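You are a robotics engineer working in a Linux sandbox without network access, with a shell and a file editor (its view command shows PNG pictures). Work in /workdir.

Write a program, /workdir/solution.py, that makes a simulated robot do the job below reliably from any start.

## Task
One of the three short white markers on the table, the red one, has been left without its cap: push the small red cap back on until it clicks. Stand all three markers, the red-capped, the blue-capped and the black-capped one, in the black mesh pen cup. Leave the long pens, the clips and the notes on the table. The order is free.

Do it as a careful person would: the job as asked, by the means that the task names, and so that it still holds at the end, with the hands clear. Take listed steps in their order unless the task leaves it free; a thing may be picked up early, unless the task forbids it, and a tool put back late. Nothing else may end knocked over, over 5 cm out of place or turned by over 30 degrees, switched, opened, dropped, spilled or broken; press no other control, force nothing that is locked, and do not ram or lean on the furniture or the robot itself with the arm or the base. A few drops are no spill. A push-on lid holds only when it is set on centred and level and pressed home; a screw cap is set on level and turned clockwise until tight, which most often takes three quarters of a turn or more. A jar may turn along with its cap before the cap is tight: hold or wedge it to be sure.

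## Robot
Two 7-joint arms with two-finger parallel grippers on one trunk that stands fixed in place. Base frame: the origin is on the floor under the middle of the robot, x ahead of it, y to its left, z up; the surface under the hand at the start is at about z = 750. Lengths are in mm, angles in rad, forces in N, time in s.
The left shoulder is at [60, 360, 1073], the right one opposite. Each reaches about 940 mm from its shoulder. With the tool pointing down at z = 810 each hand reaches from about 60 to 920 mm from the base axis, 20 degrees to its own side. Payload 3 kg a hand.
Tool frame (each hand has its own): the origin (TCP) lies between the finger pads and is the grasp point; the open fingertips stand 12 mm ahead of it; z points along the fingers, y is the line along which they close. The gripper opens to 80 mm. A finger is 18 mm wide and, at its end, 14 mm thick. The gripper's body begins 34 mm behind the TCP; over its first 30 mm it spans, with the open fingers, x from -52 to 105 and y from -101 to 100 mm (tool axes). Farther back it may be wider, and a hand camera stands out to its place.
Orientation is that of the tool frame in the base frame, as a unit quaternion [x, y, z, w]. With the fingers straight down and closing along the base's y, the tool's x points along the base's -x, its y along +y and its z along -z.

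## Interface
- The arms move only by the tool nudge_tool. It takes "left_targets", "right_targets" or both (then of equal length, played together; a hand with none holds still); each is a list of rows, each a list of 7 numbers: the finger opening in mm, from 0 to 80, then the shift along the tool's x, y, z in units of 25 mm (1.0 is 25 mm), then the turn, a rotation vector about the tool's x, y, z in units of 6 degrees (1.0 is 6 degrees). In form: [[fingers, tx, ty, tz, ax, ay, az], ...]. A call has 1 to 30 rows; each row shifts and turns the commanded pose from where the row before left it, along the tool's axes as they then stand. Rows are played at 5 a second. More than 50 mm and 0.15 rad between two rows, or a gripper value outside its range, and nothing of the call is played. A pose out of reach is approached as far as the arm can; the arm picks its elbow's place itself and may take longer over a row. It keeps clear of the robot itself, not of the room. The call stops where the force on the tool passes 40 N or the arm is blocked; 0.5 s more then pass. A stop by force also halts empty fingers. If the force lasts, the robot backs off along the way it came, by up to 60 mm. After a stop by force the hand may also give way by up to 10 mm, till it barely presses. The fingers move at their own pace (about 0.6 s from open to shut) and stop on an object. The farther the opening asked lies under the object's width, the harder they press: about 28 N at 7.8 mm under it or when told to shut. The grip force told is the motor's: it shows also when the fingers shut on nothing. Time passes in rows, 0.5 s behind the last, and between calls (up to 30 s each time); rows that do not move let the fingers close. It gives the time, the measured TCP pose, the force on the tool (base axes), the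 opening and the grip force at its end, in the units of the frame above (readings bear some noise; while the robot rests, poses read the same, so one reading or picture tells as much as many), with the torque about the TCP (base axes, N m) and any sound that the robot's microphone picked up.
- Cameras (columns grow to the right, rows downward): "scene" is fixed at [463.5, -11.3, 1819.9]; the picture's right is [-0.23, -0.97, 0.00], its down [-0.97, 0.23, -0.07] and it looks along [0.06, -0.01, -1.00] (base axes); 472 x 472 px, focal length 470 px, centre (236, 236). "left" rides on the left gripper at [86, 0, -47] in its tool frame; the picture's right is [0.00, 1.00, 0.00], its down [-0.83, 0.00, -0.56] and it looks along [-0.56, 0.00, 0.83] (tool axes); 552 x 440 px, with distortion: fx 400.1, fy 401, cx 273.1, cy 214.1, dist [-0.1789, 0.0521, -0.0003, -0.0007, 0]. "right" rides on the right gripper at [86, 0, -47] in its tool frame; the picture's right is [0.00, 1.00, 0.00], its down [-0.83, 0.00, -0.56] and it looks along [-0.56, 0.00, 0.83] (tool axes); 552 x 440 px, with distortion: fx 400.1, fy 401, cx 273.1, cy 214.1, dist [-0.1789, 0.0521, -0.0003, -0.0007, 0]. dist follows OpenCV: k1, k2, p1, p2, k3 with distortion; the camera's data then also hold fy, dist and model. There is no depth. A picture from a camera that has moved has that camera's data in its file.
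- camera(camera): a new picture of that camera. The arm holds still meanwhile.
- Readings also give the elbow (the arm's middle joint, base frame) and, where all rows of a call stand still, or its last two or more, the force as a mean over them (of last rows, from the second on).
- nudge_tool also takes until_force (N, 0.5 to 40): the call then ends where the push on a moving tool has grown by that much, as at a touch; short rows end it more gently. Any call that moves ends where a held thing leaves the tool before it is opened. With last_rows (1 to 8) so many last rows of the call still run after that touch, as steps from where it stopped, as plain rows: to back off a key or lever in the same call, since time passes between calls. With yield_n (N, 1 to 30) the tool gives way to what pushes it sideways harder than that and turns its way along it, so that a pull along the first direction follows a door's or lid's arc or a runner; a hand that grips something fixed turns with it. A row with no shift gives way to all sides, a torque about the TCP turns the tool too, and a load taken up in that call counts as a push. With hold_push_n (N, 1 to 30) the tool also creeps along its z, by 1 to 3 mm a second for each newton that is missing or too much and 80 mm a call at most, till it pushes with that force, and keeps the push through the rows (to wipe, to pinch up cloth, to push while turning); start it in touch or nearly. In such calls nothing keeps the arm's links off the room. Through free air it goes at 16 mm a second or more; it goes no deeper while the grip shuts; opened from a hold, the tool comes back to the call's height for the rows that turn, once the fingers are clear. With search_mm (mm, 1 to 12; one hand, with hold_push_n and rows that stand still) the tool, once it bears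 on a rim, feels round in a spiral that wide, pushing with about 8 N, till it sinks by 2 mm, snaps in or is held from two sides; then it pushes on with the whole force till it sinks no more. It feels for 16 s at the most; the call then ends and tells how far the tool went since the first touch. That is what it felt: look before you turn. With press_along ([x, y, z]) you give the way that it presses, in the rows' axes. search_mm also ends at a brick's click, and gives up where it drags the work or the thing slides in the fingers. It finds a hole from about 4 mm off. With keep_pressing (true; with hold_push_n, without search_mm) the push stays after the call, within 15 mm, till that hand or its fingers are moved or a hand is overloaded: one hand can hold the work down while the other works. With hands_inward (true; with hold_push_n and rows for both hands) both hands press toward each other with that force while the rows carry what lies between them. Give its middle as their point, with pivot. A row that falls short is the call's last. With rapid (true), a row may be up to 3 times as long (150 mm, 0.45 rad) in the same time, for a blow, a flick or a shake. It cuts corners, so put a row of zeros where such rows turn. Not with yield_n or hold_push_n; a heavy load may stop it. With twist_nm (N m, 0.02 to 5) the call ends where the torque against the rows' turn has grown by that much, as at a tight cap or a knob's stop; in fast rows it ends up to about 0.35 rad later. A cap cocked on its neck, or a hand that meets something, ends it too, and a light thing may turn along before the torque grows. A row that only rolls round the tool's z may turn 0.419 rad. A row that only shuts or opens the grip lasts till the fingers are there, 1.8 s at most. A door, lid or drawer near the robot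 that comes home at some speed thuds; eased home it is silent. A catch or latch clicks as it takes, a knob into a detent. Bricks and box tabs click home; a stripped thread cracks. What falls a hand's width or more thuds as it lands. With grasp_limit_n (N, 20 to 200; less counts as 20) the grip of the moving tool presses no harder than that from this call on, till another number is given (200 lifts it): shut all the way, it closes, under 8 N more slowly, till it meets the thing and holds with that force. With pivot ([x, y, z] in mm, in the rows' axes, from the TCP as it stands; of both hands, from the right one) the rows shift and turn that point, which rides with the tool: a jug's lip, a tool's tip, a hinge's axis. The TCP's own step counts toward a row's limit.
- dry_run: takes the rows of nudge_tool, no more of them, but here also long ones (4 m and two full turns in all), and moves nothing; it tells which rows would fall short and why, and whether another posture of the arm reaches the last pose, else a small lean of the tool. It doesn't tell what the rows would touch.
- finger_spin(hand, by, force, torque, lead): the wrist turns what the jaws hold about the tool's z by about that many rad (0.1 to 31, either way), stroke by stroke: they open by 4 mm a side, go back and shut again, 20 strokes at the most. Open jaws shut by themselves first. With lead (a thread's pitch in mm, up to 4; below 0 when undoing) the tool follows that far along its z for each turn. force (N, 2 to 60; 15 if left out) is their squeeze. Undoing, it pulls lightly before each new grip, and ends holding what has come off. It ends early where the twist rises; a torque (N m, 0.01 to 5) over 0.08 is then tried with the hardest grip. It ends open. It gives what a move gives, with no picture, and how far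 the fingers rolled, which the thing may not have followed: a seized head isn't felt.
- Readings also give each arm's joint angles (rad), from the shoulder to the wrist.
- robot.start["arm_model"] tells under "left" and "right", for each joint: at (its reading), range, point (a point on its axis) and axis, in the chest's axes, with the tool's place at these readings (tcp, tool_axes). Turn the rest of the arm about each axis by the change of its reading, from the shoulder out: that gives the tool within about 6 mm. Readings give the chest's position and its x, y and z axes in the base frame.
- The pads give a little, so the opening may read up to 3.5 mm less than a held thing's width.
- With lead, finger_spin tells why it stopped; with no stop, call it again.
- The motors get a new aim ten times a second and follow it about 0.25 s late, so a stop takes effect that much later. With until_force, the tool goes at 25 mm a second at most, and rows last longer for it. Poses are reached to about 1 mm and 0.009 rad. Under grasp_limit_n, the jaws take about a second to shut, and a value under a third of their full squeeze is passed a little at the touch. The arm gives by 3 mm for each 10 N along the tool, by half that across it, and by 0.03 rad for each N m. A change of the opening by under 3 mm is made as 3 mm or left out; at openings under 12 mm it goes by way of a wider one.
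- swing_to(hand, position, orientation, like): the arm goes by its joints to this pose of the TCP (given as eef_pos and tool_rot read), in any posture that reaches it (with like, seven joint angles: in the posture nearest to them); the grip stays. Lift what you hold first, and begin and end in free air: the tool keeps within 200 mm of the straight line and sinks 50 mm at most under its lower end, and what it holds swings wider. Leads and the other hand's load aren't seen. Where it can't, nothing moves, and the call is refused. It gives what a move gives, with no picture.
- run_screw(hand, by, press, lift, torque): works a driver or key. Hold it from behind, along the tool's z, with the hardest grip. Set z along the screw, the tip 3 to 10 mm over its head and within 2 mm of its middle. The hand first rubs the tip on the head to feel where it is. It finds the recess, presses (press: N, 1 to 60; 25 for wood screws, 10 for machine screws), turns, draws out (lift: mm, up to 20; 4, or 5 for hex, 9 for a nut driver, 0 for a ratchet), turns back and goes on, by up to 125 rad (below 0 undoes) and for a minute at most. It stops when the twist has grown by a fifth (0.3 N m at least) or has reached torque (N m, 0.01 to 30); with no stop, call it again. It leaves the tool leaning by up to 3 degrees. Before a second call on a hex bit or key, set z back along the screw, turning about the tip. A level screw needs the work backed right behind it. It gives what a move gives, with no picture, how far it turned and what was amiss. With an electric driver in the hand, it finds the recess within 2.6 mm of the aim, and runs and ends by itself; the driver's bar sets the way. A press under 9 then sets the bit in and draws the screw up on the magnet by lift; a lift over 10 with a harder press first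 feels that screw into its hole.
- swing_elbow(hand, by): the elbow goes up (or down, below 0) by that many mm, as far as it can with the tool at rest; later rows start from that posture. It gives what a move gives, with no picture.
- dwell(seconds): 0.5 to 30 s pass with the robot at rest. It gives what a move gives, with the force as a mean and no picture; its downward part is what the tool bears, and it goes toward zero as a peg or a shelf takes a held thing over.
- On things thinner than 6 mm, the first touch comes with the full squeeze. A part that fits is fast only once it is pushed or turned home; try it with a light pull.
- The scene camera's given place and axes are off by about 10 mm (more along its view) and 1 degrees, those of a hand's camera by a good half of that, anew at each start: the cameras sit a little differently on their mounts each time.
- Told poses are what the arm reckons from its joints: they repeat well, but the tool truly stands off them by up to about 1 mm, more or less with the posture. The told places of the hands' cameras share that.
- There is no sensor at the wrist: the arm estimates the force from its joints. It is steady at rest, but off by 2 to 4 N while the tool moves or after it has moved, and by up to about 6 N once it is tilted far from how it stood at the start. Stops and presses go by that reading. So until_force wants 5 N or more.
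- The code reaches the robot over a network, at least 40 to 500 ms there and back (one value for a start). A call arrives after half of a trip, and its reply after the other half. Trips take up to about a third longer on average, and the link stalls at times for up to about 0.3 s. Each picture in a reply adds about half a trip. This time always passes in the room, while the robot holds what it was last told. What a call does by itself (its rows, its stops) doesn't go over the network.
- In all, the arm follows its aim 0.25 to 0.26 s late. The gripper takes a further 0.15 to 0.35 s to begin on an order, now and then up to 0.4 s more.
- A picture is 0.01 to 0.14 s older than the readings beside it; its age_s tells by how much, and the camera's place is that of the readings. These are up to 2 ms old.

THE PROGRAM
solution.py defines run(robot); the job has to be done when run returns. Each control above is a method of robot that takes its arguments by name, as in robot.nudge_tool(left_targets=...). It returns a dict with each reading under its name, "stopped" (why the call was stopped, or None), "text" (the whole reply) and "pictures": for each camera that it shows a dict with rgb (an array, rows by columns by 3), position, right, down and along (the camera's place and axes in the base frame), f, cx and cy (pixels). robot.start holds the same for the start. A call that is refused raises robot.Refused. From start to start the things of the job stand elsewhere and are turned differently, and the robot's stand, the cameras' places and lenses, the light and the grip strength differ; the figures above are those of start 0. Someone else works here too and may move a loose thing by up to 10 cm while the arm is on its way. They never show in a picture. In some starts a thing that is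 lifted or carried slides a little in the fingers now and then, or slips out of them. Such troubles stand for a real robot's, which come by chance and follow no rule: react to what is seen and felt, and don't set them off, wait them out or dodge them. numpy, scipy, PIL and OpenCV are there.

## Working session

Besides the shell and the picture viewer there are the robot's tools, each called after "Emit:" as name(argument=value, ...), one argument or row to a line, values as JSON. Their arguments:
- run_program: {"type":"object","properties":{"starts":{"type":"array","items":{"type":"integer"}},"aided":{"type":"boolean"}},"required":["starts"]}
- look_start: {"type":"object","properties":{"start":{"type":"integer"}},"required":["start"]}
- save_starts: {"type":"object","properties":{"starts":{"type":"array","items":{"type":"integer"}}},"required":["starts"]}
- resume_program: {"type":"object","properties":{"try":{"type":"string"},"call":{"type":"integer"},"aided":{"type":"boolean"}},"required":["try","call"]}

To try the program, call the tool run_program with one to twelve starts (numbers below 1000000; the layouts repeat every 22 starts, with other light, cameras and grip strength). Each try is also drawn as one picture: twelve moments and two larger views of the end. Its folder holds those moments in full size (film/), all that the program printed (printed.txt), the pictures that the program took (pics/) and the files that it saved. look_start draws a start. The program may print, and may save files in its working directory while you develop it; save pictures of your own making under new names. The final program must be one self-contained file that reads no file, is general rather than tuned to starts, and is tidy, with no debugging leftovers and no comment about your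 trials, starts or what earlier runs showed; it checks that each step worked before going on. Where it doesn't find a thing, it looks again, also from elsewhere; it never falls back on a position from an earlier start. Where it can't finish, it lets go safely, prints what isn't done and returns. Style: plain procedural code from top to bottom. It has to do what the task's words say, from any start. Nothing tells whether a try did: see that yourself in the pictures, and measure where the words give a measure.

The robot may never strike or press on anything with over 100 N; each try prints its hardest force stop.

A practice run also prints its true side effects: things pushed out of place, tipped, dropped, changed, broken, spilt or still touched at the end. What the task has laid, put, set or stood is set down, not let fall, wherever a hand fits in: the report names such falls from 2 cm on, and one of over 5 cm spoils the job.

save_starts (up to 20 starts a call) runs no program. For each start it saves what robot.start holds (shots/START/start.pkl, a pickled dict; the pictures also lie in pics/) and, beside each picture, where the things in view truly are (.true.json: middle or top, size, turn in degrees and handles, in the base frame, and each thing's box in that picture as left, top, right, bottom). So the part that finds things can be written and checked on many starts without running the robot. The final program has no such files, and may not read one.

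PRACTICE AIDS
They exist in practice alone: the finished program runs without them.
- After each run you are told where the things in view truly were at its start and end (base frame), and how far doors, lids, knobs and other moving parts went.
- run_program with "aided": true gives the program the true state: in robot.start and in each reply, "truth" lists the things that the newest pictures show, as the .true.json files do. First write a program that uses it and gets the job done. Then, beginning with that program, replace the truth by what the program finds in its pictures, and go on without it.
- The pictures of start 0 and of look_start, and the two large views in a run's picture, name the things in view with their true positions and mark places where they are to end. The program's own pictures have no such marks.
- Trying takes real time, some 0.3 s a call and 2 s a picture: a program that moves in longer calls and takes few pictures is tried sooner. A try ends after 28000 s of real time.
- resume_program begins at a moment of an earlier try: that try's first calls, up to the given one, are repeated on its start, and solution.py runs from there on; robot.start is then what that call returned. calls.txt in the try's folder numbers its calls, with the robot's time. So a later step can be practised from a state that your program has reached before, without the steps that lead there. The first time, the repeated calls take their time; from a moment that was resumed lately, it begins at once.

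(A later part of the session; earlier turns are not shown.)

```bash
cd /workdir && cat p_camera.py p_marker.py
```

```text
# ---------------------------------------------------------------- cameras

def camera_from(picture, place, axes):
    dist = picture.get('dist')
    return {'rgb': picture['rgb'].astype(np.float32), 'place': place, 'axes': axes,
            'f': np.array([picture['f'], picture.get('fy', picture['f'])], float),
            'centre': np.array([picture['cx'], picture['cy']], float),
            'dist': np.zeros(5) if dist is None else np.array(dist, float),
            'limit': np.array(picture['rgb'].shape[1::-1]) - 1.0}


def hand_camera(picture, pose, mount):
    """A hand's camera, its view limited to what lies beyond the fingertips."""
    camera = camera_from(picture, pose[0] + pose[1] @ mount[0], pose[1] @ mount[1])
    fingertip = pose[0] + pose[1] @ [PAD_FACE, 0.0, FINGERTIP + 1.5]
    camera['limit'][1] = min(camera['limit'][1], project(camera, fingertip)[1])
    return camera


def told_camera(picture):
    axes = np.column_stack([picture['right'], picture['down'], picture['along']]).astype(float)
    return np.array(picture['position'], float), Rot.from_matrix(axes).as_matrix()


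def told_mount(reading, hand):
    """The hand camera's place and axes in the tool frame."""
    (tcp, tool), (place, axes) = told_pose(reading, hand), told_camera(reading['pictures'][hand])
    return tool.T @ (place - tcp), tool.T @ axes


def project(camera, points):
    """Pixels of base-frame points; points that the camera can't see lie far outside the picture."""
    local = (points - camera['place']) @ camera['axes']
    depth = np.maximum(local[..., 2], 1e-3)
    x, y = local[..., 0] / depth, local[..., 1] / depth
    k1, k2, p1, p2, k3 = camera['dist']
    r2 = np.minimum(x * x + y * y, 4.0)
    radial = 1 + r2 * (k1 + r2 * (k2 + r2 * k3))
    pixels = np.stack([x * radial + 2 * p1 * x * y + p2 * (r2 + 2 * x * x),
                       y * radial + p1 * (r2 + 2 * y * y) + 2 * p2 * x * y], -1) * camera['f'] + camera['centre']
    return np.where((r2 < 4.0)[..., None], pixels, -1000.0)


def sample(camera, points):
    """The colours at a grid of base-frame points, and which of them are in the picture."""
    pixels = project(camera, points).astype(np.float32)
    seen = ((pixels >= 0) & (pixels <= camera['limit'])).all(-1)
    return cv2.remap(camera['rgb'], pixels, None, cv2.INTER_LINEAR, borderMode=cv2.BORDER_REPLICATE), seen


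def grid(origin, row_axis, rows, column_axis, columns):
    return origin + rows[:, None, None] * row_axis + columns[None, :, None] * column_axis


def top_view(camera, middle, half, step):
    """The picture redrawn on the level plane through middle: colours, validity and base-frame points."""
    offsets = np.arange(-half, half + step / 2, step)
    points = grid(middle, level(0), offsets, level(90), offsets)
    return (*sample(camera, points), points)


def pad_outline(opening, ends=(PAD_REAR, PAD_FRONT)):
    """Points on the outline of the pads' dark side faces, and their outward normals (tool frame)."""
    points, normals = [], []
    for side in (-1.0, 1.0):
        for z in np.linspace(PAD_REAR + 2.5, PAD_FRONT - 2.5, 6):
            points.append([PAD_FACE, side * (opening / 2 + PAD_THICKNESS), z])
            normals.append([0.0, side, 0.0])
        for y in side * (opening / 2 + np.linspace(4.0, PAD_THICKNESS - 2.0, 4)):
            points += [[PAD_FACE, y, z] for z in ends]
            normals += [[0.0, 0.0, np.sign(z)] for z in ends]
    return np.array(points), np.array(normals)


def fit_mount(shots, mount):
    """Finds a hand camera's true mount from its pictures of the finger pads, given as (picture, opening)."""
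    def brightness(picture, at, points):
        return sample(camera_from(picture, *at), points)[0].mean(-1)

    def corrected(change):
        return mount[0] + change[:3], mount[1] @ Rot.from_rotvec(np.radians(change[3:6])).as_matrix()

    span = np.arange(-15.0, 15.1, 1.0)
    shifts = np.stack(np.meshgrid(span, span, span), -1).reshape(-1, 1, 3)
    score = 0.0
    for picture, opening in shots:
        points, normals = pad_outline(opening)
        outside, inside = (np.log(brightness(picture, mount, points + away * normals - shifts) + 5.0)
                           for away in (1.0, -1.0))
        score = score + np.clip(outside - inside, -0.4, 0.4).sum(1)
    change = np.r_[shifts[np.argmax(score), 0], np.zeros(4)]

    offsets = np.arange(-2.0, 2.01, 0.05)
    for _ in range(3):
        at, edges = corrected(change), []
        for picture, opening in shots:
            points, normals = pad_outline(opening, ends=(PAD_FRONT,))
            profiles = brightness(picture, at, points[:, None] + offsets[:, None] * normals[:, None])
            rise = gaussian_filter1d(profiles, 6.0, axis=1, order=1, mode='nearest')
            found = points + offsets[np.argmax(rise, axis=1), None] * normals
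            edges.append(((found - at[0]) @ at[1], points, normals))
        sights, points, normals = (np.vstack(part) for part in zip(*edges))

        def misfit(change):
            place, axes = corrected(change)
            rays = sights @ axes.T
            hits = place + rays * ((PAD_FACE - place[0]) / rays[:, :1])
            errors = np.sum((hits - points) * normals, axis=1) - change[6]
            return np.r_[errors, 0.15 * change / [8.0, 8.0, 8.0, 0.4, 0.4, 0.4, 0.2]]

        change = least_squares(misfit, change, loss='soft_l1', f_scale=0.15).x
    error = np.median(np.abs(misfit(change)[:-7]))
    DEBUG('mount', change, error)
    return corrected(change) if error < 0.3 else None


# ---------------------------------------------------------------- finding markers

TABLE = 750.0
CAP_LENGTH, CAP_RADIUS = 26.0, 5.5
BARE_LENGTH, BARREL_END, CAPPED_LENGTH = 91.0, 73.0, 99.0
INK = {'red': (0.85, 0.24, 0.2), 'blue': (0.2, 0.29, 0.75), 'black': (0.21, 0.21, 0.21)}
KINDS = (('red', False), ('red', True), ('blue', True), ('black', True))


def white_bars(camera, middle, half, step):
    """Places and headings of narrow white bars on the table, the clearest first."""
    colours, seen, points = top_view(camera, np.r_[middle[:2], TABLE + 5.0], half, step)
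    white = np.where(seen, np.log(colours.min(-1) + 10.0), np.nan).astype(np.float32)
    size, flank = white.shape[0], int(round(9.0 / step))
    best, best_heading = np.zeros((size, size), np.float32), np.zeros((size, size))
    for degrees in range(0, 180, 4):
        turn = cv2.getRotationMatrix2D(((size - 1) / 2, (size - 1) / 2), -degrees, 1.0)
        turn[:, 2] += size // 4
        upright = cv2.warpAffine(white, turn, (size * 3 // 2,) * 2, borderValue=np.nan)
        ridge = upright - np.maximum(np.roll(upright, flank, 1), np.roll(upright, -flank, 1))
        ridge = cv2.blur(np.nan_to_num(ridge), (int(4.0 / step) | 1, int(12.0 / step) | 1))
        ridge = cv2.erode(ridge, np.ones((int(42.0 / step) | 1, 1), np.uint8))
        ridge = cv2.warpAffine(ridge, turn, (size, size), flags=cv2.INTER_LINEAR | cv2.WARP_INVERSE_MAP)
        best_heading[ridge > best] = degrees
        best = np.maximum(best, ridge)
    bars = []
    while best.max() > 0.12 and len(bars) < 12:
        peak = np.unravel_index(np.argmax(best), best.shape)
        bars.append((points[peak], level(best_heading[peak])))
        offsets = points - points[peak]
        best[(np.abs(offsets @ bars[-1][1]) < 50.0) & (np.abs(offsets @ np.cross(UP, bars[-1][1])) < 8.0)] = 0.0
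    return bars


def centre_line(camera, place, direction):
    """Moves a rough line onto the middle of the white barrel under it."""
    along, across = np.arange(-24.0, 24.1, 1.0), np.arange(-12.0, 12.01, 0.25)
    for _ in range(2):
        side = np.cross(UP, direction)
        white = np.log(sample(camera, grid(place, direction, along, side, across))[0].min(-1) + 10.0)
        rise = gaussian_filter1d(gaussian_filter1d(white, 3.0, axis=1, order=1), 2.0, axis=0)
        middles = across[20:-20][np.argmax(rise[:, :-40] - rise[:, 40:], axis=1)]
        slope, offset = least_squares(lambda line: np.polyval(line, along) - middles, [0.0, np.median(middles)],
                                      loss='soft_l1', f_scale=0.25).x
        place, direction = place + offset * side, unit(direction + slope * side)
    return place, direction


def marker_drawing(colour, capped, along, across, blur):
    """A marker from above, its rear end at along = 0: its colours, and how much of the ground's light remains."""
    if capped:
        radius = np.interp(along, [0, 1, 72.9, 73, 92, CAPPED_LENGTH], [4, 5, 5, 5.5, 5.5, 3.7], -1, -1)
    else:
        radius = np.interp(along, [0, 1, 72.9, 73, 81, 86, BARE_LENGTH], [4, 5, 5, 4, 4, 2, 0.8], -1, -1)
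    cover = np.clip(radius[:, None] - np.abs(across) + 0.5, 0.0, 1.0)
    white = (along > 5.0) & (along < (BARREL_END if capped else 86.0))
    paint = cover[..., None] * np.where(white[:, None], 1.0, INK[colour])[:, None]
    light = (1.0 - cover) * (1.0 - 0.7 * cv2.GaussianBlur(cover, (0, 0), 4.0))
    return cv2.GaussianBlur(paint, (0, 0), blur), cv2.GaussianBlur(light, (0, 0), blur)[..., None]


def tones(colours):
    """Lightness, redness and blueness, from colours in which the barrel's white is 1."""
    return np.log(colours + 0.06) @ np.array([[0.3, 1.0, 0.0], [0.3, -1.0, -1.0], [0.3, 0.0, 1.0]])


def identify_marker(camera, place, direction):
    """Compares the bar at this line with drawings of the markers and gives the one that fits best."""
    along, across = np.arange(-80.0, 80.1, 1.0), np.arange(-14.0, 14.1, 1.0)
    inner = np.abs(across) <= 8.0
    starts = np.arange(-60, -15)
    rows = (along - starts[:, None] + 70).astype(int)
    blur = 0.8 * np.linalg.norm(place - camera['place']) / camera['f'][0] + 0.2
    fits = []
    for way in (direction, -direction):
        strip, seen = sample(camera, grid(place, way, along, np.cross(UP, way), across))
        strip = strip / np.median(strip[np.abs(along) <= 20.0][:, np.abs(across) <= 2.0], axis=(0, 1))
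        ground = np.where((strip[:, :1].sum(-1) < strip[:, -1:].sum(-1))[..., None], strip[:, :1], strip[:, -1:])
        found, seen = tones(strip[:, inner]), seen[:, inner]
        plain = np.sum(seen[..., None] * (found - tones(ground)) ** 2, axis=(1, 2))
        for colour, capped in KINDS:
            paint, light = marker_drawing(colour, capped, np.arange(-70.0, 141.0), across, blur)
            drawn = tones(paint[:, inner][rows] + light[:, inner][rows] * ground)
            errors = np.sum(seen[..., None] * (found - drawn) ** 2, axis=(1, 2, 3))
            k = int(np.clip(np.argmin(errors), 1, len(starts) - 2))
            curve = max(errors[k - 1] - 2 * errors[k] + errors[k + 1], 1e-6)
            start = starts[k] + np.clip(0.5 * (errors[k - 1] - errors[k + 1]) / curve, -1.0, 1.0)
            body = (along > start - 4.0) & (along < start + (CAPPED_LENGTH if capped else BARE_LENGTH) + 4.0)
            fits.append({'colour': colour, 'capped': capped, 'rear': place + start * way, 'direction': way,
                         'error': errors[k], 'whole': bool(seen[body].all()),
                         'fit': (plain.sum() - errors[k]) / max(plain[body].sum(), 1e-6)})
    fits.sort(key=lambda fit: fit['error'])
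    fits[0]['second'] = (fits[1]['colour'], fits[1]['capped'], round(float(fits[1]['fit']), 2))
    return fits[0]


def find_markers(camera, middle, half, step):
    return [identify_marker(camera, *centre_line(camera, *bar)) for bar in white_bars(camera, middle, half, step)]
```

```bash
cd /workdir && cat p_cap.py && cat dev.py && cat tmp/m1.py
```

```text
# ---------------------------------------------------------------- finding the red cap and the cup

CUP_HEIGHT, CUP_RADIUS, CUP_FOOT_RADIUS = 96.0, 45.0, 42.5
COMPASS = np.array([level(degrees) for degrees in range(0, 360, 15)])


def redness(colours):
    return (colours[..., 0] - colours[..., 1:].max(-1)) / (colours[..., 0] + 20.0)


def red_spots(camera, middle, half, step):
    """Places of small deep red things on the table, the clearest first."""
    colours, seen, points = top_view(camera, np.r_[middle[:2], TABLE + 8.0], half, step)
    red = (redness(colours) * seen).astype(np.float32)
    spot = cv2.GaussianBlur(red, (0, 0), 3.5 / step) - 0.6 * cv2.GaussianBlur(red, (0, 0), 16.0 / step)
    spots = []
    while spot.max() > 0.2 and len(spots) < 4:
        peak = np.unravel_index(np.argmax(spot), spot.shape)
        spots.append(points[peak])
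        DEBUG('spot', points[peak], spot[peak])
        spot[np.linalg.norm(points - points[peak], axis=-1) < 30.0] = 0.0
    return spots


def cap_outline(camera, spot):
    """How far the red patch at the spot reaches in each compass direction, or None if it is no cap."""
    step = 0.25
    colours, seen, points = top_view(camera, spot, 45.0, step)
    red = cv2.GaussianBlur(redness(colours), (0, 0), 1.0)
    distance = np.linalg.norm(points - spot, axis=-1)
    core = np.percentile(red[distance < 4.0], 60)
    for threshold in (0.55 * core, 0.8 * core):
        mask = cv2.morphologyEx((red > threshold).astype(np.uint8), cv2.MORPH_OPEN, np.ones((7, 7), np.uint8))
        labels = cv2.connectedComponents(mask)[1]
        patch = (labels == np.bincount(labels[distance < 4.0]).argmax()) & (mask > 0)
        whole = seen[cv2.dilate(patch.astype(np.uint8), np.ones((7, 7), np.uint8)) > 0].all()
        if core > 0.5 and whole and 80.0 < patch.sum() * step ** 2 < 650.0:
            return camera['place'], spot[2], np.max(points[patch] @ COMPASS.T, axis=0)
    return None


def cap_rings(middle, mouth):
    """Points on the cap's edges, for the cap's middle and the direction in which its mouth opens."""
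    rings = [np.c_[radius * COMPASS[:, :2], np.full(len(COMPASS), along)]
             for along, radius in ((CAP_LENGTH / 2, CAP_RADIUS), (-6.0, CAP_RADIUS), (-CAP_LENGTH / 2, 3.7))]
    axes = np.diag([1.0, mouth[2], mouth[2]]) if mouth[2] else np.c_[UP, np.cross(mouth, UP), mouth]
    return middle + np.vstack(rings) @ axes.T


def fit_cap(outlines, mouths):
    """The cap's pose that best explains its outlines, tried from each of the given directions of its mouth."""
    def pose(mouth, guess):
        height = CAP_LENGTH / 2 if mouth[2] else CAP_RADIUS
        return np.r_[guess[:2], TABLE + height], mouth if mouth[2] else level(heading(mouth) + guess[2])

    def misfit(guess, mouth):
        rings, errors = cap_rings(*pose(mouth, guess)), [0.002 * guess[2:3], 2.0 * guess[3:]]
        for eye, height, reach in outlines:
            shadow = eye + (rings - eye) * (height - eye[2]) / (rings[:, 2:] - eye[2])
            error = np.max(shadow @ COMPASS.T, axis=0) + guess[3] - reach
            offset = COMPASS @ (2.0 * COMPASS.T @ error / len(COMPASS))
            errors.append(error - 0.7 * offset)
        return np.concatenate(errors)

    first = np.r_[2.0 * COMPASS[:, :2].T @ outlines[0][2] / len(COMPASS), 0.0, 0.0]
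    fits = [(least_squares(misfit, first, args=(mouth,), diff_step=1e-5, x_scale=[1, 1, 5, 1]), mouth) for mouth in mouths]
    DEBUG('fits', [(f'{heading(pose(m, f.x)[1]):.0f}/{m[2]:.0f}', round(float(np.sqrt(np.mean(f.fun ** 2))), 2), round(f.x[3], 1)) for f, m in fits])
    best, mouth = min(fits, key=lambda fit: fit[0].cost)
    middle, mouth = pose(mouth, best.x)
    return {'middle': middle, 'mouth': mouth, 'error': np.sqrt(np.mean(best.fun ** 2))}


def cup_contrast(camera, places, margin):
    """For each place: how much darker than its surroundings the outline of a cup standing there is."""
    toward = np.r_[camera['place'][:2], TABLE] - places[:, None]
    flare = (CUP_RADIUS - CUP_FOOT_RADIUS) / CUP_HEIGHT * (camera['place'][2] - TABLE)
    wall_shows = (np.sum(toward * COMPASS, axis=-1) > CUP_FOOT_RADIUS + flare)[..., None]
    radius = np.where(wall_shows, CUP_FOOT_RADIUS, CUP_RADIUS)
    middle = places[:, None] + np.where(wall_shows, 0.0, CUP_HEIGHT) * UP
    (inside, seen_inside), (outside, seen_outside) = (sample(camera, middle + (radius + away) * COMPASS)
                                                      for away in (-margin, margin))
    contrast = np.log((outside.mean(-1) + 5.0) / (inside.mean(-1) + 5.0))
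    return np.mean(np.clip(contrast, -0.5, 0.5) * (seen_inside & seen_outside), axis=1)


def find_cup(camera, middle, half):
    """The middle of the cup's foot and the contrast of its outline."""
    place = np.r_[middle[:2], TABLE]
    finest = max(2.0, 1.5 * np.linalg.norm(place - camera['place']) / camera['f'][0])
    for reach, step, margin in ((half, 5.0, 7.0), (8.0, 1.0, finest)):
        blurred = dict(camera, rgb=cv2.GaussianBlur(camera['rgb'], (0, 0), 0.4 * margin * camera['f'][0]
                                                    / np.linalg.norm(place - camera['place'])))
        offsets = np.arange(-reach, reach + step / 2, step)
        places = grid(place, level(0), offsets, level(90), offsets).reshape(-1, 3)
        contrast = cup_contrast(blurred, places, margin)
        place = places[np.argmax(contrast)]
        if step == 5.0:
            DEBUG('cup', contrast.max().round(2), contrast[np.linalg.norm(places - place, axis=1) > 60].max().round(2))
    return place, contrast.max()
import pickle,glob,time,json
G={}
def load(*parts):
    src=''.join(open(f'/workdir/{p}.py').read() for p in parts)
    G['DEBUG']=lambda *a: print('   dbg',*a)
    exec(src,G); return G
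def shots(run):
    import cv2
    S=pickle.load(open(sorted(glob.glob(f'/workdir/runs/{run}*/shots.pkl'),key=len)[0],'rb'))
    for s in S: s['pic']['rgb']=cv2.imdecode(s['pic']['rgb'],1)
    return S
import sys; sys.path.insert(0,'/workdir')
import dev, cv2, numpy as np
run=sys.argv[1]; S=dev.shots(run)
idx=[int(a) for a in sys.argv[4:]]
if not idx: print([(i,s['cam'][0],s['tag']) for i,s in enumerate(S)]); sys.exit()
cols=int(sys.argv[2]); sc=float(sys.argv[3])
ims=[]
for i in idx:
    im=cv2.resize(np.ascontiguousarray(S[i]['pic']['rgb'][...,::-1]),(int(552*sc),int(440*sc)),interpolation=cv2.INTER_AREA)
    cv2.putText(im,f"{i} {S[i]['cam']} {S[i]['tag']}",(3,14),0,0.5,(0,255,255),1); ims.append(im)
while len(ims)%cols: ims.append(np.zeros_like(ims[0]))
cv2.imwrite('/workdir/tmp/m.png',np.vstack([np.hstack(ims[i:i+cols]) for i in range(0,len(ims),cols)]))
```

```bash
cd /workdir && cat aided1.py
```

```text
import pickle
np.set_printoptions(precision=1, suppress=True, linewidth=220)
CAM = np.array([86., 0, -47.]); ALONG = np.array([-0.562, 0, 0.827])
LOG = open('log.txt', 'w'); SHOTS = []
def say(*a): print(*a, file=LOG, flush=True)
def truth(state):
    for t in state['reading'].get('truth', []):
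        n = t['name']
        if n.endswith('marker') or n == 'pen cup': state['true'][n] = t
    caps = [t for t in state['reading'].get('truth', []) if t['name'] == 'marker cap']
    for t in caps:
        c = np.array(t['centre'])
        if all(n not in state['true'] or np.linalg.norm(c - state['true'][n]['centre']) > 43 for n in ('blue marker', 'black marker')): state['true']['cap'] = t
    state['caps'] = caps
def log(state, parts):
    r = state['reading']; truth(state)
    for h in parts:
        p, R = told_pose(r, h); c, Rc = parts[h][-1]
        held = [(n[:3], (R.T @ (t['centre'] - p)).round(0).tolist(), t.get('tilt')) for n, t in state['true'].items() if np.linalg.norm(t['centre'] - p) < 70]
        say(f"{r['time']:.1f}", h[0], c, 'err', p - c, np.degrees(Rot.from_matrix(Rc.T @ R).as_rotvec()), 'F', r[h + '_contact_force'], 'w', r[h + '_grip_width'], r[h + '_finger_force'], held, r.get('heard') or '', (r['stopped'] or '')[:150])
def shot(state, cam, tag):
    r = state['robot'].camera(camera=cam)
    state['reading']['truth'] = r['truth']; truth(state)
    p = dict(r['pictures'][cam]); p['rgb'] = cv2.imencode('.png', p['rgb'])[1]
    SHOTS.append(dict(tag=tag, cam=cam, pic=p, pose=dict(state['pose']), told={h: told_pose(state['reading'], h) for h in HANDS}, true=dict(state['true']), caps=state['caps']))
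    pickle.dump(SHOTS, open('shots.pkl', 'wb'))
    say('   shot', cam, tag, {n[:3]: t['centre'] for n, t in state['true'].items()})
def view(target, yaw, pitch, dist):
    R = downward(yaw, pitch)
    return target - R @ (ALONG * dist + CAM), R
def park(h): return np.array([400., 430 * SIDE[h], 1000.]), downward(0)
def travel(state, h, goal, height=885): return move(state, h, *over_the_top(state, h, goal, height)) or move(state, h, goal)
def marker_pose(state, n):
    t = state['true'][n]; d = level(t['yaw'] + 90)
    return np.array(t['centre']) - 45.5 * d, d
def pick_marker(state, n):
    state['opening']['right'] = 26
    for i in range(3):
        rear, d = marker_pose(state, n)
        g = rear + 28 * d
        R = downward(heading(-d), 15)
        travel(state, 'right', (g + [0, 0, 130], R)); shot(state, 'right', 'hover ' + n)
        if np.linalg.norm(marker_pose(state, n)[0] - rear) > 2: say('MOVED', n, rear + 45.5 * d, state['true'][n]); continue
        cup = np.array(state['true']['pen cup']['centre']) - g
        if np.linalg.norm(cup[:2]) < 175: R = turned(UP, -25) @ R; state['opening']['right'] = 32
        tcp = g - 8.5 * R[:, 2]
        move(state, 'right', (tcp + [0, 0, 130], R), (tcp + [0, 0, 40], R)); shot(state, 'right', 'low ' + n)
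        if np.linalg.norm(marker_pose(state, n)[0] - rear) > 2: say('MOVED', n, rear + 45.5 * d, state['true'][n]); continue
        move(state, 'right', (tcp + [0, 0, 6], R), step=20)
        shift(state, 'right', -12 * UP, step=1.5, until_force=5)
        shift(state, 'right', 0.8 * UP)
        w = set_fingers(state, 'right', 0); shot(state, 'right', 'gripped ' + n)
        shift(state, 'right', 60 * UP)
        return w > 6
def mate_poses():
    m = np.array([0, np.sqrt(.5), np.sqrt(.5)]); z = np.array([0, np.sqrt(.5), -np.sqrt(.5)]); y = np.cross(z, m)
    RA = np.c_[m, y, z] @ turned([0, 1, 0], 15); RB = np.c_[-y, np.cross(-m, -y), -m]
    pA = np.array([470., -30, 850]); return m, z, pA, RA, RB
def true_axis(state, n, m, z):
    t = state['true'][n]; a = np.radians(t['tilt']); d = np.array([0, np.sin(a), np.cos(a)])
    return np.array(t['centre']), d
def place(state, k):
    for i in range(3):
        cup = np.r_[state['true']['pen cup']['centre'][:2], 750.]
        out = unit(np.r_[(cup - shoulder('left'))[:2], 0]); side = np.cross(UP, out)
        lean = 10 if np.linalg.norm((cup - shoulder('left'))[:2]) < 780 else 22
        R = turned(side, -lean) @ downward(heading(out))
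        foot = cup + side * (k - 1) * 16 + out * (lean * 0.8 - 6)
        tcp = foot - 95 * R[:, 2]
        travel(state, 'left', (tcp + [0, 0, 125], R), 965); shot(state, 'left', f'overcup {k}')
        if np.linalg.norm(cup[:2] - state['true']['pen cup']['centre'][:2]) < 3: break
        say('MOVED cup', cup, state['true']['pen cup']['centre'])
    move(state, 'left', (tcp + [0, 0, 15], R), step=20); shot(state, 'left', f'incup {k}')
    shift(state, 'left', -22 * UP, step=1.5, until_force=5)
    shift(state, 'left', 1.0 * UP)
    set_fingers(state, 'left', 20)
    shift(state, 'left', 110 * UP); shot(state, 'left', f'placed {k}')
    say('PLACED', {n: (t['centre'], t['tilt']) for n, t in state['true'].items()})
def run(robot):
    s = robot.start
    state = dict(robot=robot, reading=s, pose={h: told_pose(s, h) for h in HANDS}, opening={h: 80 for h in HANDS}, heard='', true={})
    truth(state)
    state['opening'] = {h: 24 for h in HANDS}
    play(state, {h: route(state, h, [park(h)]) for h in HANDS}); shot(state, 'scene', 'survey'); shot(state, 'left', 'pads'); shot(state, 'right', 'pads')
    state['opening']['left'] = 80
    travel(state, 'left', view(np.array([640., 120, 750]), 0, -15, 420)); shot(state, 'left', 'overview'); travel(state, 'left', park('left'))
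    m, z, pA, RA, RB = mate_poses()
    for k, n in enumerate(['red marker', 'blue marker', 'black marker']):
      one(state, k, n, m, z, pA, RA, RB)
    travel(state, 'left', park('left'), 965); travel(state, 'right', park('right')); shot(state, 'scene', 'end')
def one(state, k, n, m, z, pA, RA, RB):
    if True:
        if not pick_marker(state, n): say('FAILED pick'); return
        state['opening']['left'] = 30
        if k == 0:
            travel(state, 'right', (pA + [0, -260, 0], RA))
            for i in range(3):
                c = np.array(state['true']['cap']['centre'])
                R = downward(-40)
                travel(state, 'left', view(np.r_[c[:2], 760], 20, 0, 200)); shot(state, 'left', 'hover cap')
                travel(state, 'left', (np.r_[c[:2], 865], R)); shot(state, 'left', 'hover cap')
                if np.linalg.norm(c - state['true']['cap']['centre']) > 2: say('MOVED cap', c); continue
                move(state, 'left', (np.r_[c[:2], 805], R)); shot(state, 'left', 'low cap')
                if np.linalg.norm(c - state['true']['cap']['centre']) < 2: break
                say('MOVED cap', c)
            move(state, 'left', (np.r_[c[:2], 771], R), step=15)
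            set_fingers(state, 'left', 0); shot(state, 'left', 'gripped cap')
        travel(state, 'left', (pA + 130 * m + [0, 40, 0], RB))
        travel(state, 'right', (pA, RA))
        g = pA + 8.5 * RA[:, 2]
        move(state, 'left', (g + 130 * m, RB), (g + (63 + 22 + 12) * m, RB))
        shot(state, 'right', 'meet ' + n); shot(state, 'left', 'meet ' + n)
        c, d = true_axis(state, n, m, z)
        if c[2] < 800: say('DROPPED', n); return dropped(state)
        RB2 = Rot.from_rotvec(rotation_between(m, d)).as_matrix() @ RB
        if k == 0:
            cc = np.array(state['true']['cap']['centre'])
            if cc[2] < 800: say('DROPPED cap'); return dropped(state)
            off = RB.T @ (cc - state['pose']['left'][0])
            move(state, 'left', (c + (45.5 + 13 + 4) * d - RB2 @ off, RB2))
            shot(state, 'right', 'near ' + n); shot(state, 'left', 'near ' + n)
            shift(state, 'left', -18 * d, step=2, until_force=8)
            for i in range(12):
                shift(state, 'left', -2 * d, step=1)
                if 'snap' in state['heard']: break
            say('SNAP', state['heard'], d @ state['reading']['left_contact_force'], d @ state['reading']['right_contact_force'], state['reading']['left_finger_force'])
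            shot(state, 'right', 'pushed ' + n); shot(state, 'left', 'pushed ' + n)
            shift(state, 'left', 20 * d, step=1.5, until_force=18)
            say('PULL', d @ state['reading']['left_contact_force'])
            shift(state, 'left', -2 * d)
        else:
            move(state, 'left', (c + (53.5 + 25) * d, RB2), (c + (53.5 - 4) * d, RB2), step=15)
            set_fingers(state, 'left', 0); shot(state, 'right', 'both ' + n)
        set_fingers(state, 'right', 30)
        shift(state, 'right', -50 * z); shot(state, 'left', 'taken ' + n)
        play(state, {'right': route(state, 'right', [(pA + [0, -150, 80], RA), park('right')])})
        if state['reading']['left_grip_width'] < 5: say('DROPPED after handover'); return dropped(state)
        place(state, k); travel(state, 'left', park('left'), 965)

def dropped(state):
    travel(state, 'left', park('left'), 965)
    p, R = state['pose']['right']
    travel(state, 'right', (np.array([470., -300, 885]), downward(-75, 15)))
    shot(state, 'scene', 'dropped')
    if state['reading']['right_grip_width'] > 5:
        shift(state, 'right', -119 * UP); set_fingers(state, 'right', 26); shift(state, 'right', 119 * UP)
    c = np.array(state['true']['cap']['centre'], float)
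    if state['reading']['left_grip_width'] < 5 and state['true']['cap']['tilt'] > 60 and c[2] < 780:
        state['opening']['left'] = 30
        for yaw in (20, -40, -130):
            travel(state, 'left', view(c, yaw, 0, 190)); shot(state, 'left', 'lying cap')
        travel(state, 'left', park('left'))
```

```bash
cd /workdir && cat tmp/common.py && cat kin.py && cat tmp/t_ik3.py && python3 tmp/m1.py 007_start7 && python3 tmp/m1.py 007_start1 && cat runs/007_start7/log.txt | cut -c1-260 | head -70
```

```text
import sys; sys.path.insert(0,'/workdir')
import dev, pickle, json, time, numpy as np, cv2
np.set_printoptions(precision=1,suppress=True,linewidth=200)
def setup(*parts):
    G=dev.load('p_motion','p_camera',*parts); return G
def mounts(G,run,start,S):
    s=pickle.load(open(f'/workdir/shots/{start}/start.pkl','rb')); M={}
    for h in ('left','right'):
        pads=[x for x in S if x['tag']=='pads' and x['cam']==h][0]
        m0=G['told_mount'](s,h)
        M[h]=G['fit_mount']([(s['pictures'][h],80.),(pads['pic'],24.)],m0)
    return M
def cam_of(G,x,M):
    if x['cam']=='scene': return G['camera_from'](x['pic'],*G['told_camera'](x['pic']))
    return G['hand_camera'](x['pic'],x['told'][x['cam']],M[x['cam']])
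import numpy as np, pickle
from scipy.spatial.transform import Rotation as Rot
S=pickle.load(open('shots/0/start.pkl','rb'))
AM=S['arm_model']; CH=np.array([0,0,1073.])
def fk(h,q):
    m=AM[h]; R=np.eye(3); t=np.zeros(3); P=[];A=[]
    for i in range(7):
        p=np.array(m['point'][i]); a=np.array(m['axis'][i]); a=a/np.linalg.norm(a)
        P.append(R@p+t+CH); A.append(R@a)
        Ri=Rot.from_rotvec(a*(q[i]-m['at'][i])).as_matrix()
        t=t+R@(p-Ri@p); R=R@Ri
    return R@np.array(m['tcp'])+t+CH, R@np.array(m['tool_axes']).T, np.array(P), np.array(A)
def ik(h,p,R,q0=None,it=150):
    m=AM[h]; lo,hi=np.array(m['range']).T; q=np.array(m['at'] if q0 is None else q0,float); qr=np.array([0,0.2,0,1.8,0,1.2,-0.7])
    for k in range(it):
        x,Rx,P,A=fk(h,q)
        e=np.r_[(p-x)/300,Rot.from_matrix(R@Rx.T).as_rotvec()]
        J=np.vstack([np.cross(A,x-P).T/300,A.T])
        n=np.linalg.norm(e); e=e*min(1,0.2/max(n,1e-9))
        Ji=J.T@np.linalg.inv(J@J.T+1e-4*np.eye(6))
        g=-(q-(lo+hi)/2)/((hi-lo)/2); g=g**3
        q=np.clip(q+Ji@e+0.1*(np.eye(7)-Ji@J)@g*(k<it-10),lo,hi)
    return q,n,np.minimum(q-lo,hi-q)
import sys,os; os.chdir('/workdir'); sys.path.insert(0,'/workdir')
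import dev, numpy as np, kin
np.set_printoptions(precision=2,suppress=True,linewidth=200)
globals().update(dev.load('p_motion'))
def follow(h,poses):
    q=None; at=(np.array([400.,430*SIDE[h],1000.]),downward(0)); q,_,_=kin.ik(h,*at); worst=9; err=0
    for g in poses:
        for p,R in path_to(h,at,g,60):
            q,n,mg=kin.ik(h,p,R,q,it=25); err=max(err,n)
        at=g
    return q,round(err,3),mg.min().round(2),mg.argmin()
def boxes(p,R):
    pts=[]
    for (x0,x1),(y0,y1),(z0,z1) in (((-52,35),(-101,101),(-100,-34)),((35,105),(-35,35),(-70,-34)),((-9,9),(-25,25),(-34,12)),((-50,50),(-50,50),(-260,-100))):
        g=np.stack(np.meshgrid(np.linspace(x0,x1,12),np.linspace(y0,y1,14),np.linspace(z0,z1,10)),-1).reshape(-1,3); pts.append(g)
    return np.vstack(pts)@R.T+p
from scipy.spatial import cKDTree

def carrying(d,way,y):
    Y=np.array([0,1.,0]); return np.c_[way,y,np.cross(way,y)]@np.c_[d,Y,np.cross(d,Y)].T
def e(p): return np.array([np.cos(np.radians(p)),0,np.sin(np.radians(p))])

import itertools
from multiprocessing import Pool
def job(a):
    head,rise,ba,phi=a
    m=level(head)*np.cos(np.radians(rise))+UP*np.sin(np.radians(rise))
    yA=turned(m,ba)@level(head-90); yB=-turned(m,phi)@yA
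    RA=carrying(e(18),m,yA); g=np.array([480,20,850.])-30*m*[1,1,0]; pA=g-9.5*RA[:,2]; mouth=g+44*m
    R=carrying(e(18),-m,yB); p=mouth-R@(np.array([0,0,10.])+15*e(18))
    if RA[2,2]>0.1 or R[2,2]>0.1 or RA[1,2]<-0.35 or R[1,2]>0.35: return None
    A=boxes(pA,RA); B=boxes(p,R); up=780-min(A[:,2].min(),B[:,2].min()); pA=pA+up*UP; p=p+up*UP
    a_=follow('right',[(pA,RA)]); b=follow('left',[(p+60*m,R),(p,R)])
    if a_[1]>0.01 or b[1]>0.01: return None
    return (min(a_[2],b[2]),a,cKDTree(A).query(B)[0].min().round(),round(850+up),RA[:,2],R[:,2],a_[0],b[0],round(lean_and_yaw('right',pA,RA)[1]-easy_yaw('right',pA)),round(lean_and_yaw('left',p,R)[1]-easy_yaw('left',p)))
with Pool(2) as P: res=[r for r in P.map(job,list(itertools.product(range(0,360,20),(0,20,45,70),range(-105,106,15),(-110,110)))) if r]
res.sort(key=lambda r:-r[0])
for r in res[:24]: print(*r)
[(0, 's', 'survey'), (1, 'l', 'pads'), (2, 'r', 'pads'), (3, 'l', 'overview'), (4, 'r', 'hover red marker'), (5, 'r', 'low red marker'), (6, 'r', 'gripped red marker'), (7, 'l', 'hover cap'), (8, 'l', 'hover cap'), (9, 'l', 'low cap'), (10, 'l', 'gripped cap'), (11, 'r', 'meet red marker'), (12, 'l', 'meet red marker'), (13, 'r', 'near red marker'), (14, 'l', 'near red marker'), (15, 'r', 'pushed red marker'), (16, 'l', 'pushed red marker'), (17, 'l', 'taken red marker'), (18, 'l', 'overcup 0'), (19, 'l', 'incup 0'), (20, 'l', 'placed 0'), (21, 'r', 'hover blue marker'), (22, 'r', 'low blue marker'), (23, 'r', 'gripped blue marker'), (24, 'r', 'meet blue marker'), (25, 'l', 'meet blue marker'), (26, 'r', 'both blue marker'), (27, 'l', 'taken blue marker'), (28, 'l', 'overcup 1'), (29, 'l', 'incup 1'), (30, 'l', 'placed 1'), (31, 'r', 'hover black marker'), (32, 'r', 'low black marker'), (33, 'r', 'gripped black marker')]
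[(0, 's', 'survey'), (1, 'l', 'pads'), (2, 'r', 'pads'), (3, 'l', 'overview'), (4, 'r', 'hover red marker'), (5, 'r', 'low red marker'), (6, 'r', 'gripped red marker'), (7, 'l', 'hover cap'), (8, 'l', 'hover cap'), (9, 'l', 'low cap'), (10, 'l', 'gripped cap'), (11, 'r', 'meet red marker'), (12, 'l', 'meet red marker'), (13, 'r', 'near red marker'), (14, 'l', 'near red marker'), (15, 'r', 'pushed red marker'), (16, 'l', 'pushed red marker'), (17, 'l', 'taken red marker'), (18, 'l', 'overcup 0'), (19, 'l', 'incup 0'), (20, 'l', 'placed 0'), (21, 'r', 'hover blue marker'), (22, 'r', 'low blue marker'), (23, 'r', 'gripped blue marker'), (24, 'r', 'meet blue marker'), (25, 'l', 'meet blue marker'), (26, 'r', 'both blue marker'), (27, 'l', 'taken blue marker'), (28, 'l', 'overcup 1'), (29, 'l', 'incup 1'), (30, 'l', 'placed 1'), (31, 'r', 'hover black marker'), (32, 'r', 'low black marker'), (33, 'r', 'gripped black marker')]
2.4 l [ 400.  430. 1000.] err [ 0.   0.9 -0.6] [ 0.1 -0.2  0.2] F [-0.1, -1.8, -0.4] w 23.6 0.1 []  
2.4 r [ 400. -430. 1000.] err [ 0.3 -0.2 -0.7] [-0.2 -0.1 -0.2] F [0.4, -0.8, -0.2] w 23.9 0.1 []  
   shot scene survey {'red': [759.0, -105.0, 755.0], 'pen': [781.0, 132.0, 799.0], 'blu': [419.0, -84.0, 755.0], 'bla': [493.0, 179.0, 755.0]}
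   shot left pads {'red': [759.0, -105.0, 755.0], 'pen': [781.0, 132.0, 799.0], 'blu': [419.0, -84.0, 755.0], 'bla': [493.0, 179.0, 755.0]}
   shot right pads {'red': [759.0, -105.0, 755.0], 'pen': [781.0, 132.0, 799.0], 'blu': [419.0, -84.0, 755.0], 'bla': [493.0, 179.0, 755.0]}
4.9 l [ 417.3  120.  1001.3] err [ 0.7 -1.2 -0.7] [-0.3  0.3 -0.4] F [-1.2, 1.5, 0.9] w 80.0 0.2 []  
   shot left overview {'red': [759.0, -105.0, 755.0], 'pen': [781.0, 132.0, 799.0], 'blu': [419.0, -84.0, 755.0], 'bla': [493.0, 179.0, 755.0], 'cap': [460.0, 20.0, 763.0]}
7.2 l [ 400.  430. 1000.] err [1.3 0.2 0.2] [ 0.3 -0.1  0.5] F [-1.3, -0.7, -0.2] w 80.0 0.0 []  
11.1 r [ 763.5 -121.9  885. ] err [ 1.  -2.2 -0.1] [-0.1 -0.2  0. ] F [0.9, -1.6, -2.5] w 26.9 0.1 []  
   shot right hover red marker {'red': [759.0, -105.0, 755.0], 'pen': [781.0, 132.0, 799.0], 'blu': [419.0, -84.0, 755.0], 'bla': [493.0, 179.0, 755.0], 'cap': [460.0, 20.0, 763.0]}
13.4 r [ 764.1 -124.   803.2] err [-0.7  0.4 -0.2] [0.1 0.1 0.1] F [1.8, -0.4, -0.3] w 26.9 0.0 [('red', [6.0, 1.0, 51.0], 90)]  
   shot right low red marker {'red': [759.0, -105.0, 755.0], 'pen': [781.0, 132.0, 799.0], 'blu': [419.0, -84.0, 755.0], 'bla': [493.0, 179.0, 755.0], 'cap': [460.0, 20.0, 763.0]}
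14.5 r [ 764.1 -124.   769.2] err [ 0.8  0.  -0. ] [ 0.  -0.3  0. ] F [1.0, -2.0, 0.1] w 26.9 0.1 [('red', [16.0, -1.0, 19.0], 90)]  
16.2 r [ 764.9 -124.   757.2] err [-0.3  0.2  7.1] [-0.1 -0.1 -0. ] F [1.6, -2.1, 0.5] w 26.9 0.2 [('red', [17.0, -1.0, 14.0], 90)]  stopped in row 6 (right hand): the force on the tool changed by as much as was asked; the commanded pose now lies on the row's 
17.1 r [ 764.6 -123.8  765.1] err [-0.2  0.   0.3] [0.1 0.1 0. ] F [1.8, -1.8, -0.7] w 26.9 0.1 [('red', [16.0, -0.0, 15.0], 90)]  
18.5 r [ 764.4 -123.8  765.4] err [ 0.  -0.1 -0.1] [0. 0. 0.] F [1.9, -1.7, -0.7] w 8.8 36.4 [('red', [16.0, 1.0, 15.0], 90)]  
   shot right gripped red marker {'red': [760.0, -105.0, 755.0], 'pen': [781.0, 132.0, 799.0], 'blu': [419.0, -84.0, 755.0], 'bla': [493.0, 179.0, 755.0], 'cap': [460.0, 20.0, 763.0]}
19.6 r [ 764.4 -123.9  825.3] err [-0.2  0.1 -1.1] [ 0.1 -0.1 -0.1] F [1.5, -0.4, -1.0] w 8.8 35.3 [('red', [16.0, -0.0, 15.0], 90)]  
22.6 r [ 470. -290.  850.] err [-0.2  0.1 -0.5] [-0.3  0.2 -0.3] F [1.7, -1.5, 0.0] w 8.6 35.9 [('red', [15.0, 0.0, 15.0], 45)]  
25.5 l [435.2  11.  878.4] err [-0.1  0.  -0.6] [-0.1 -0.2  0.1] F [-0.1, -0.3, -2.0] w 29.8 0.1 []  
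   shot left hover cap {'red': [469.0, -269.0, 855.0], 'pen': [781.0, 132.0, 799.0], 'blu': [419.0, -84.0, 755.0], 'bla': [493.0, 179.0, 755.0], 'cap': [460.0, 20.0, 763.0]}
28.2 l [460.  20. 865.] err [0.  0.7 0.1] [ 0.3  0.2 -0. ] F [-0.2, -0.3, 1.1] w 29.8 0.0 []  
   shot left hover cap {'red': [470.0, -268.0, 855.0], 'pen': [781.0, 132.0, 799.0], 'blu': [419.0, -84.0, 755.0], 'bla': [493.0, 179.0, 755.0], 'cap': [460.0, 20.0, 763.0]}
29.3 l [460.  20. 805.] err [ 0.2  0.  -0.2] [ 0.1 -0.  -0. ] F [-0.7, 0.8, -0.5] w 29.8 0.0 [('cap', [0.0, -0.0, 42.0], 0)]  
   shot left low cap {'red': [470.0, -268.0, 855.0], 'pen': [781.0, 132.0, 799.0], 'blu': [419.0, -84.0, 755.0], 'bla': [493.0, 179.0, 755.0], 'cap': [460.0, 20.0, 763.0]}
30.6 l [460.  20. 771.] err [ 0.4 -0.2 -0.2] [-0.4  0.  -0.1] F [0.8, 1.1, 1.1] w 29.8 0.1 [('cap', [0.0, -0.0, 8.0], 0)]  
31.8 l [460.4  19.8 770.8] err [ 0.   0.2 -0.2] [0. 0. 0.] F [0.6, 0.4, 0.9] w 9.8 35.6 [('cap', [-0.0, 0.0, 8.0], 0)]  
   shot left gripped cap {'red': [469.0, -268.0, 855.0], 'pen': [781.0, 132.0, 799.0], 'blu': [419.0, -84.0, 755.0], 'bla': [493.0, 179.0, 755.0], 'cap': [461.0, 20.0, 763.0]}
35.5 l [470.  101.9 941.9] err [ 0.  -0.   0.7] [ 0.  -0.2  0.2] F [-1.1, -0.5, 2.6] w 9.8 36.1 [('cap', [0.0, -1.0, 9.0], 45)]  
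38.1 r [470. -30. 850.] err [-0.2  0.1  0.5] [-0.1 -0.   0. ] F [0.4, 0.4, 0.7] w 8.6 36.2 [('red', [15.0, 0.0, 17.0], 46)]  
39.0 l [470.   46.  914.3] err [-0.4 -0.2 -0.7] [-0.2 -0.1  0. ] F [-1.1, 0.0, 3.1] w 9.7 36.2 [('cap', [-0.0, -1.0, 9.0], 45)]  
   shot right meet red marker {'red': [470.0, -9.0, 855.0], 'pen': [781.0, 132.0, 799.0], 'blu': [419.0, -84.0, 755.0], 'bla': [493.0, 179.0, 755.0], 'cap': [470.0, 39.0, 907.0]}
   shot left meet red marker {'red': [470.0, -9.0, 855.0], 'pen': [781.0, 132.0, 799.0], 'blu': [419.0, -84.0, 755.0], 'bla': [493.0, 179.0, 755.0], 'cap': [470.0, 39.0, 907.0]}
40.1 l [469.6  42.9 904.9] err [-0.3 -0.4  0.5] [-0.1 -0.  -0.1] F [0.0, 1.4, 2.7] w 9.7 35.9 [('cap', [-1.0, 0.0, 9.0], 46)]  
   shot right near red marker {'red': [470.0, -8.0, 855.0], 'pen': [781.0, 132.0, 799.0], 'blu': [419.0, -84.0, 755.0], 'bla': [493.0, 179.0, 755.0], 'cap': [470.0, 36.0, 899.0]}
   shot left near red marker {'red': [470.0, -8.0, 855.0], 'pen': [781.0, 132.0, 799.0], 'blu': [419.0, -84.0, 755.0], 'bla': [493.0, 179.0, 755.0], 'cap': [469.0, 36.0, 899.0]}
42.9 l [469.3  29.6 892.9] err [ 0.   0.8 -0.5] [ 0.  0. -0.] F [-1.2, -0.4, 3.2] w 9.7 36.5 [('red', [-1.0, 0.0, 54.0], 46), ('cap', [-1.0, 0.0, 9.0], 46)]  
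44.0 l [469.3  29.  891. ] err [-0.1  0.   0.5] [0. 0. 0.] F [0.1, -0.3, 3.0] w 9.7 35.9 [('red', [-1.0, 0.0, 52.0], 46), ('cap', [0.0, -1.0, 9.0], 46)]  
45.2 l [469.2  27.6 890.1] err [ 0.3 -0.7 -0.5] [ 0.  -0.1  0.2] F [-0.6, 0.1, 1.3] w 9.7 36.6 [('red', [-0.0, 1.0, 49.0], 46), ('cap', [-0.0, -1.0, 9.0], 46)]  
46.4 l [469.5  25.5 888.2] err [-0.1  0.7  0.5] [-0.  0. -0.] F [-0.4, 2.0, 3.6] w 9.7 36.0 [('red', [-1.0, 0.0, 49.0], 46), ('cap', [-1.0, -1.0, 9.0], 46)]  
47.6 l [469.4  24.8 887.3] err [0.6 0.4 0.3] [-0.  -0.1 -0.2] F [-2.0, 5.0, 7.2] w 9.7 36.0 [('red', [0.0, 0.0, 49.0], 46), ('cap', [0.0, -1.0, 9.0], 46)]  
48.8 l [470.   23.8 886.2] err [0.2 0.5 0.6] [-0.1 -0.1  0.2] F [-0.5, 5.3, 8.0] w 9.7 36.3 [('red', [0.0, -0.0, 49.0], 46), ('cap', [-1.0, -1.0, 9.0], 46)] snap 
SNAP snap 9.369767905466828 -7.072458996976207 36.3
   shot right pushed red marker {'red': [470.0, -11.0, 853.0], 'pen': [781.0, 132.0, 799.0], 'blu': [419.0, -84.0, 755.0], 'bla': [493.0, 179.0, 755.0], 'cap': [471.0, 17.0, 881.0]}
   shot left pushed red marker {'red': [470.0, -11.0, 853.0], 'pen': [781.0, 132.0, 799.0], 'blu': [419.0, -84.0, 755.0], 'bla': [493.0, 179.0, 755.0], 'cap': [470.0, 17.0, 881.0]}
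52.5 l [470.2  38.7 900.7] err [-0.4 -2.2 -2. ] [ 0.1  0.2 -0.1] F [-1.4, -0.5, 2.5] w 9.7 35.6 [('red', [-0.0, 0.0, 62.0], 46), ('cap', [-0.0, -0.0, 9.0], 46)] pop 
PULL 1.3769760259781676
53.3 l [469.8  35.1 897.3] err [-0.6  0.4  0.4] [ 0.  0. -0.] F [-1.0, 1.1, 1.9] w 9.7 36.3 [('red', [-1.0, 0.0, 61.0], 46), ('cap', [-1.0, -0.0, 9.0], 46)]  
54.3 r [469.9 -29.8 850.1] err [0.1 0.  0. ] [0. 0. 0.] F [1.4, -0.5, 0.5] w 29.8 0.1 [] thud 
55.3 r [470.  -65.2 885.5] err [ 0.   0.2 -0.4] [ 0. -0.  0.] F [2.3, -0.1, -0.4] w 29.8 0.1 []  
   shot left taken red marker {'red': [464.0, 51.0, 755.0], 'pen': [781.0, 132.0, 799.0], 'blu': [419.0, -84.0, 755.0], 'bla': [493.0, 179.0, 755.0], 'cap': [469.0, 28.0, 891.0]}
60.8 r [ 400. -430. 1000.] err [-0.2 -0.5 -0.1] [-0.1 -0.1 -0.2] F [1.2, -1.3, -0.7] w 29.8 0.1 []  
63.5 l [762.4 121.1 968.6] err [ 0.2 -0.  -1.4] [-0.1  0.   0.3] F [-0.6, 0.5, 1.3] w 9.7 36.3 [('cap', [0.0, 0.0, 9.0], 10)]  
   shot left overcup 0 {'red': [464.0, 51.0, 755.0], 'pen': [781.0, 132.0, 799.0], 'blu': [419.0, -84.0, 755.0], 'bla': [493.0, 179.0, 755.0], 'cap': [764.0, 121.0, 958.0]}
65.4 l [762.4 121.1 858.6] err [ 0.3 -1.3  2. ] [ 0.4 -0.  -0.2] F [-1.6, 1.7, 3.2] w 9.7 36.1 [('pen', [-3.0, 18.0, 63.0], 0), ('cap', [0.0, -0.0, 10.0], 10)]  
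   shot left incup 0 {'red': [464.0, 51.0, 755.0], 'pen': [781.0, 132.0, 799.0], 'blu': [419.0, -84.0, 755.0], 'bla': [493.0, 179.0, 755.0], 'cap': [764.0, 119.0, 851.0]}
69.3 l [762.7 119.8 838.6] err [-0.6  0.7  4.5] [-0.1  0.1  0. ] F [-2.0, 1.2, 0.0] w 9.7 35.9 [('pen', [-5.0, 14.0, 46.0], 0), ('cap', [-0.0, 0.0, 9.0], 10)]  stopped in row 15 (left hand): the force on the tool changed by as much as was asked; the commanded 
70.0 l [762.1 120.5 844.1] err [ 0.  -0.2 -0.1] [ 0. -0. -0.] F [-1.9, 1.2, -0.1] w 9.7 36.1 [('pen', [-5.0, 15.0, 47.0], 0), ('cap', [-0.0, 0.0, 9.0], 10)]  
71.2 l [762.1 120.3 844. ] err [0.  0.  0.1] [0. 0. 0.] F [-1.9, 1.3, -0.1] w 19.7 0.1 [('pen', [-2.0, 12.0, 46.0], 0)]  
72.4 l [762.1 120.3 954.1] err [-0.9  0.2 -0.7] [ 0. -0. -0.] F [-0.2, 0.9, -0.9] w 19.7 0.1 []  
   shot left placed 0 {'red': [464.0, 51.0, 755.0], 'pen': [775.0, 129.0, 799.0], 'blu': [419.0, -84.0, 755.0], 'bla': [493.0, 179.0, 755.0], 'cap': [786.0, 114.0, 759.0]}
PLACED {'red marker': ([464.0, 51.0, 755.0], 90), 'pen cup': ([775.0, 129.0, 799.0], 0), 'blue marker': ([419.0, -84.0, 755.0], 90), 'black marker': ([493.0, 179.0, 755.0], 90), 'cap': ([786.0, 114.0, 759.0], 90)}
76.5 l [ 400.  430. 1000.] err [ 0.9 -0.5  0.2] [0.  0.  0.3] F [-0.6, -0.9, 0.1] w 19.7 0.1 []  
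80.0 r [ 419.  -101.5  885. ] err [-0.3  0.3 -0.3] [ 0.2 -0.2  0. ] F [1.8, -1.6, -0.3] w 25.7 0.2 []  
   shot right hover blue marker {'red': [464.0, 51.0, 755.0], 'pen': [775.0, 129.0, 799.0], 'blu': [419.0, -84.0, 755.0], 'bla': [493.0, 179.0, 755.0], 'cap': [786.0, 114.0, 759.0]}
81.5 r [ 419.  -103.7  803.2] err [ 0.4 -0.4 -0.2] [ 0.   0.3 -0. ] F [0.4, -0.9, -0.1] w 25.7 0.1 [('blu', [7.0, -0.0, 52.0], 90)]  
   shot right low blue marker {'red': [464.0, 51.0, 755.0], 'pen': [775.0, 129.0, 799.0], 'blu': [419.0, -84.0, 755.0], 'bla': [493.0, 179.0, 755.0], 'cap': [786.0, 114.0, 759.0]}
82.6 r [ 419.  -103.7  769.2] err [ 0.2 -0.6  0.3] [-0.2  0.  -0. ] F [1.1, -1.6, 0.2] w 25.7 0.1 [('blu', [16.0, -0.0, 19.0], 90)]  
84.3 r [ 419.2 -104.3  757.5] err [-0.1  0.1  6.6] [ 0. -0.  0.] F [0.4, -2.2, 1.8] w 25.7 0.0 [('blu', [17.0, -0.0, 14.0], 90)]  stopped in row 6 (right hand): the force on the tool changed by as much as was asked; the commanded pose now lies on the row's lin
85.1 r [ 419.1 -104.2  764.9] err [0.  0.  0.4] [ 0. -0.  0.] F [0.3, -2.2, -0.4] w 25.7 0.0 [('blu', [17.0, -0.0, 15.0], 90)]  
```

View /workdir/start0/pics/000_scene.png

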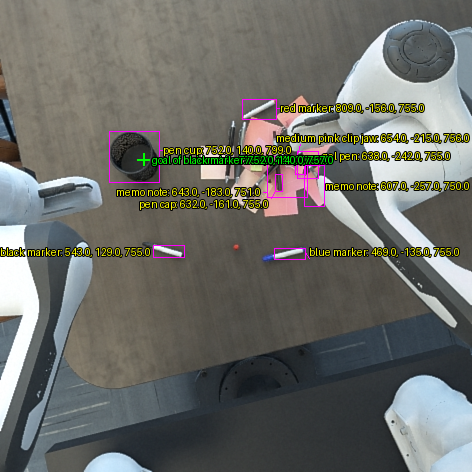

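```bash
cd /workdir && python3 tmp/m1.py 007_start1 3 0.9 11 12 13 14 24 25 && cp tmp/m.png tmp/ma.png
```

```text
(no output)
```

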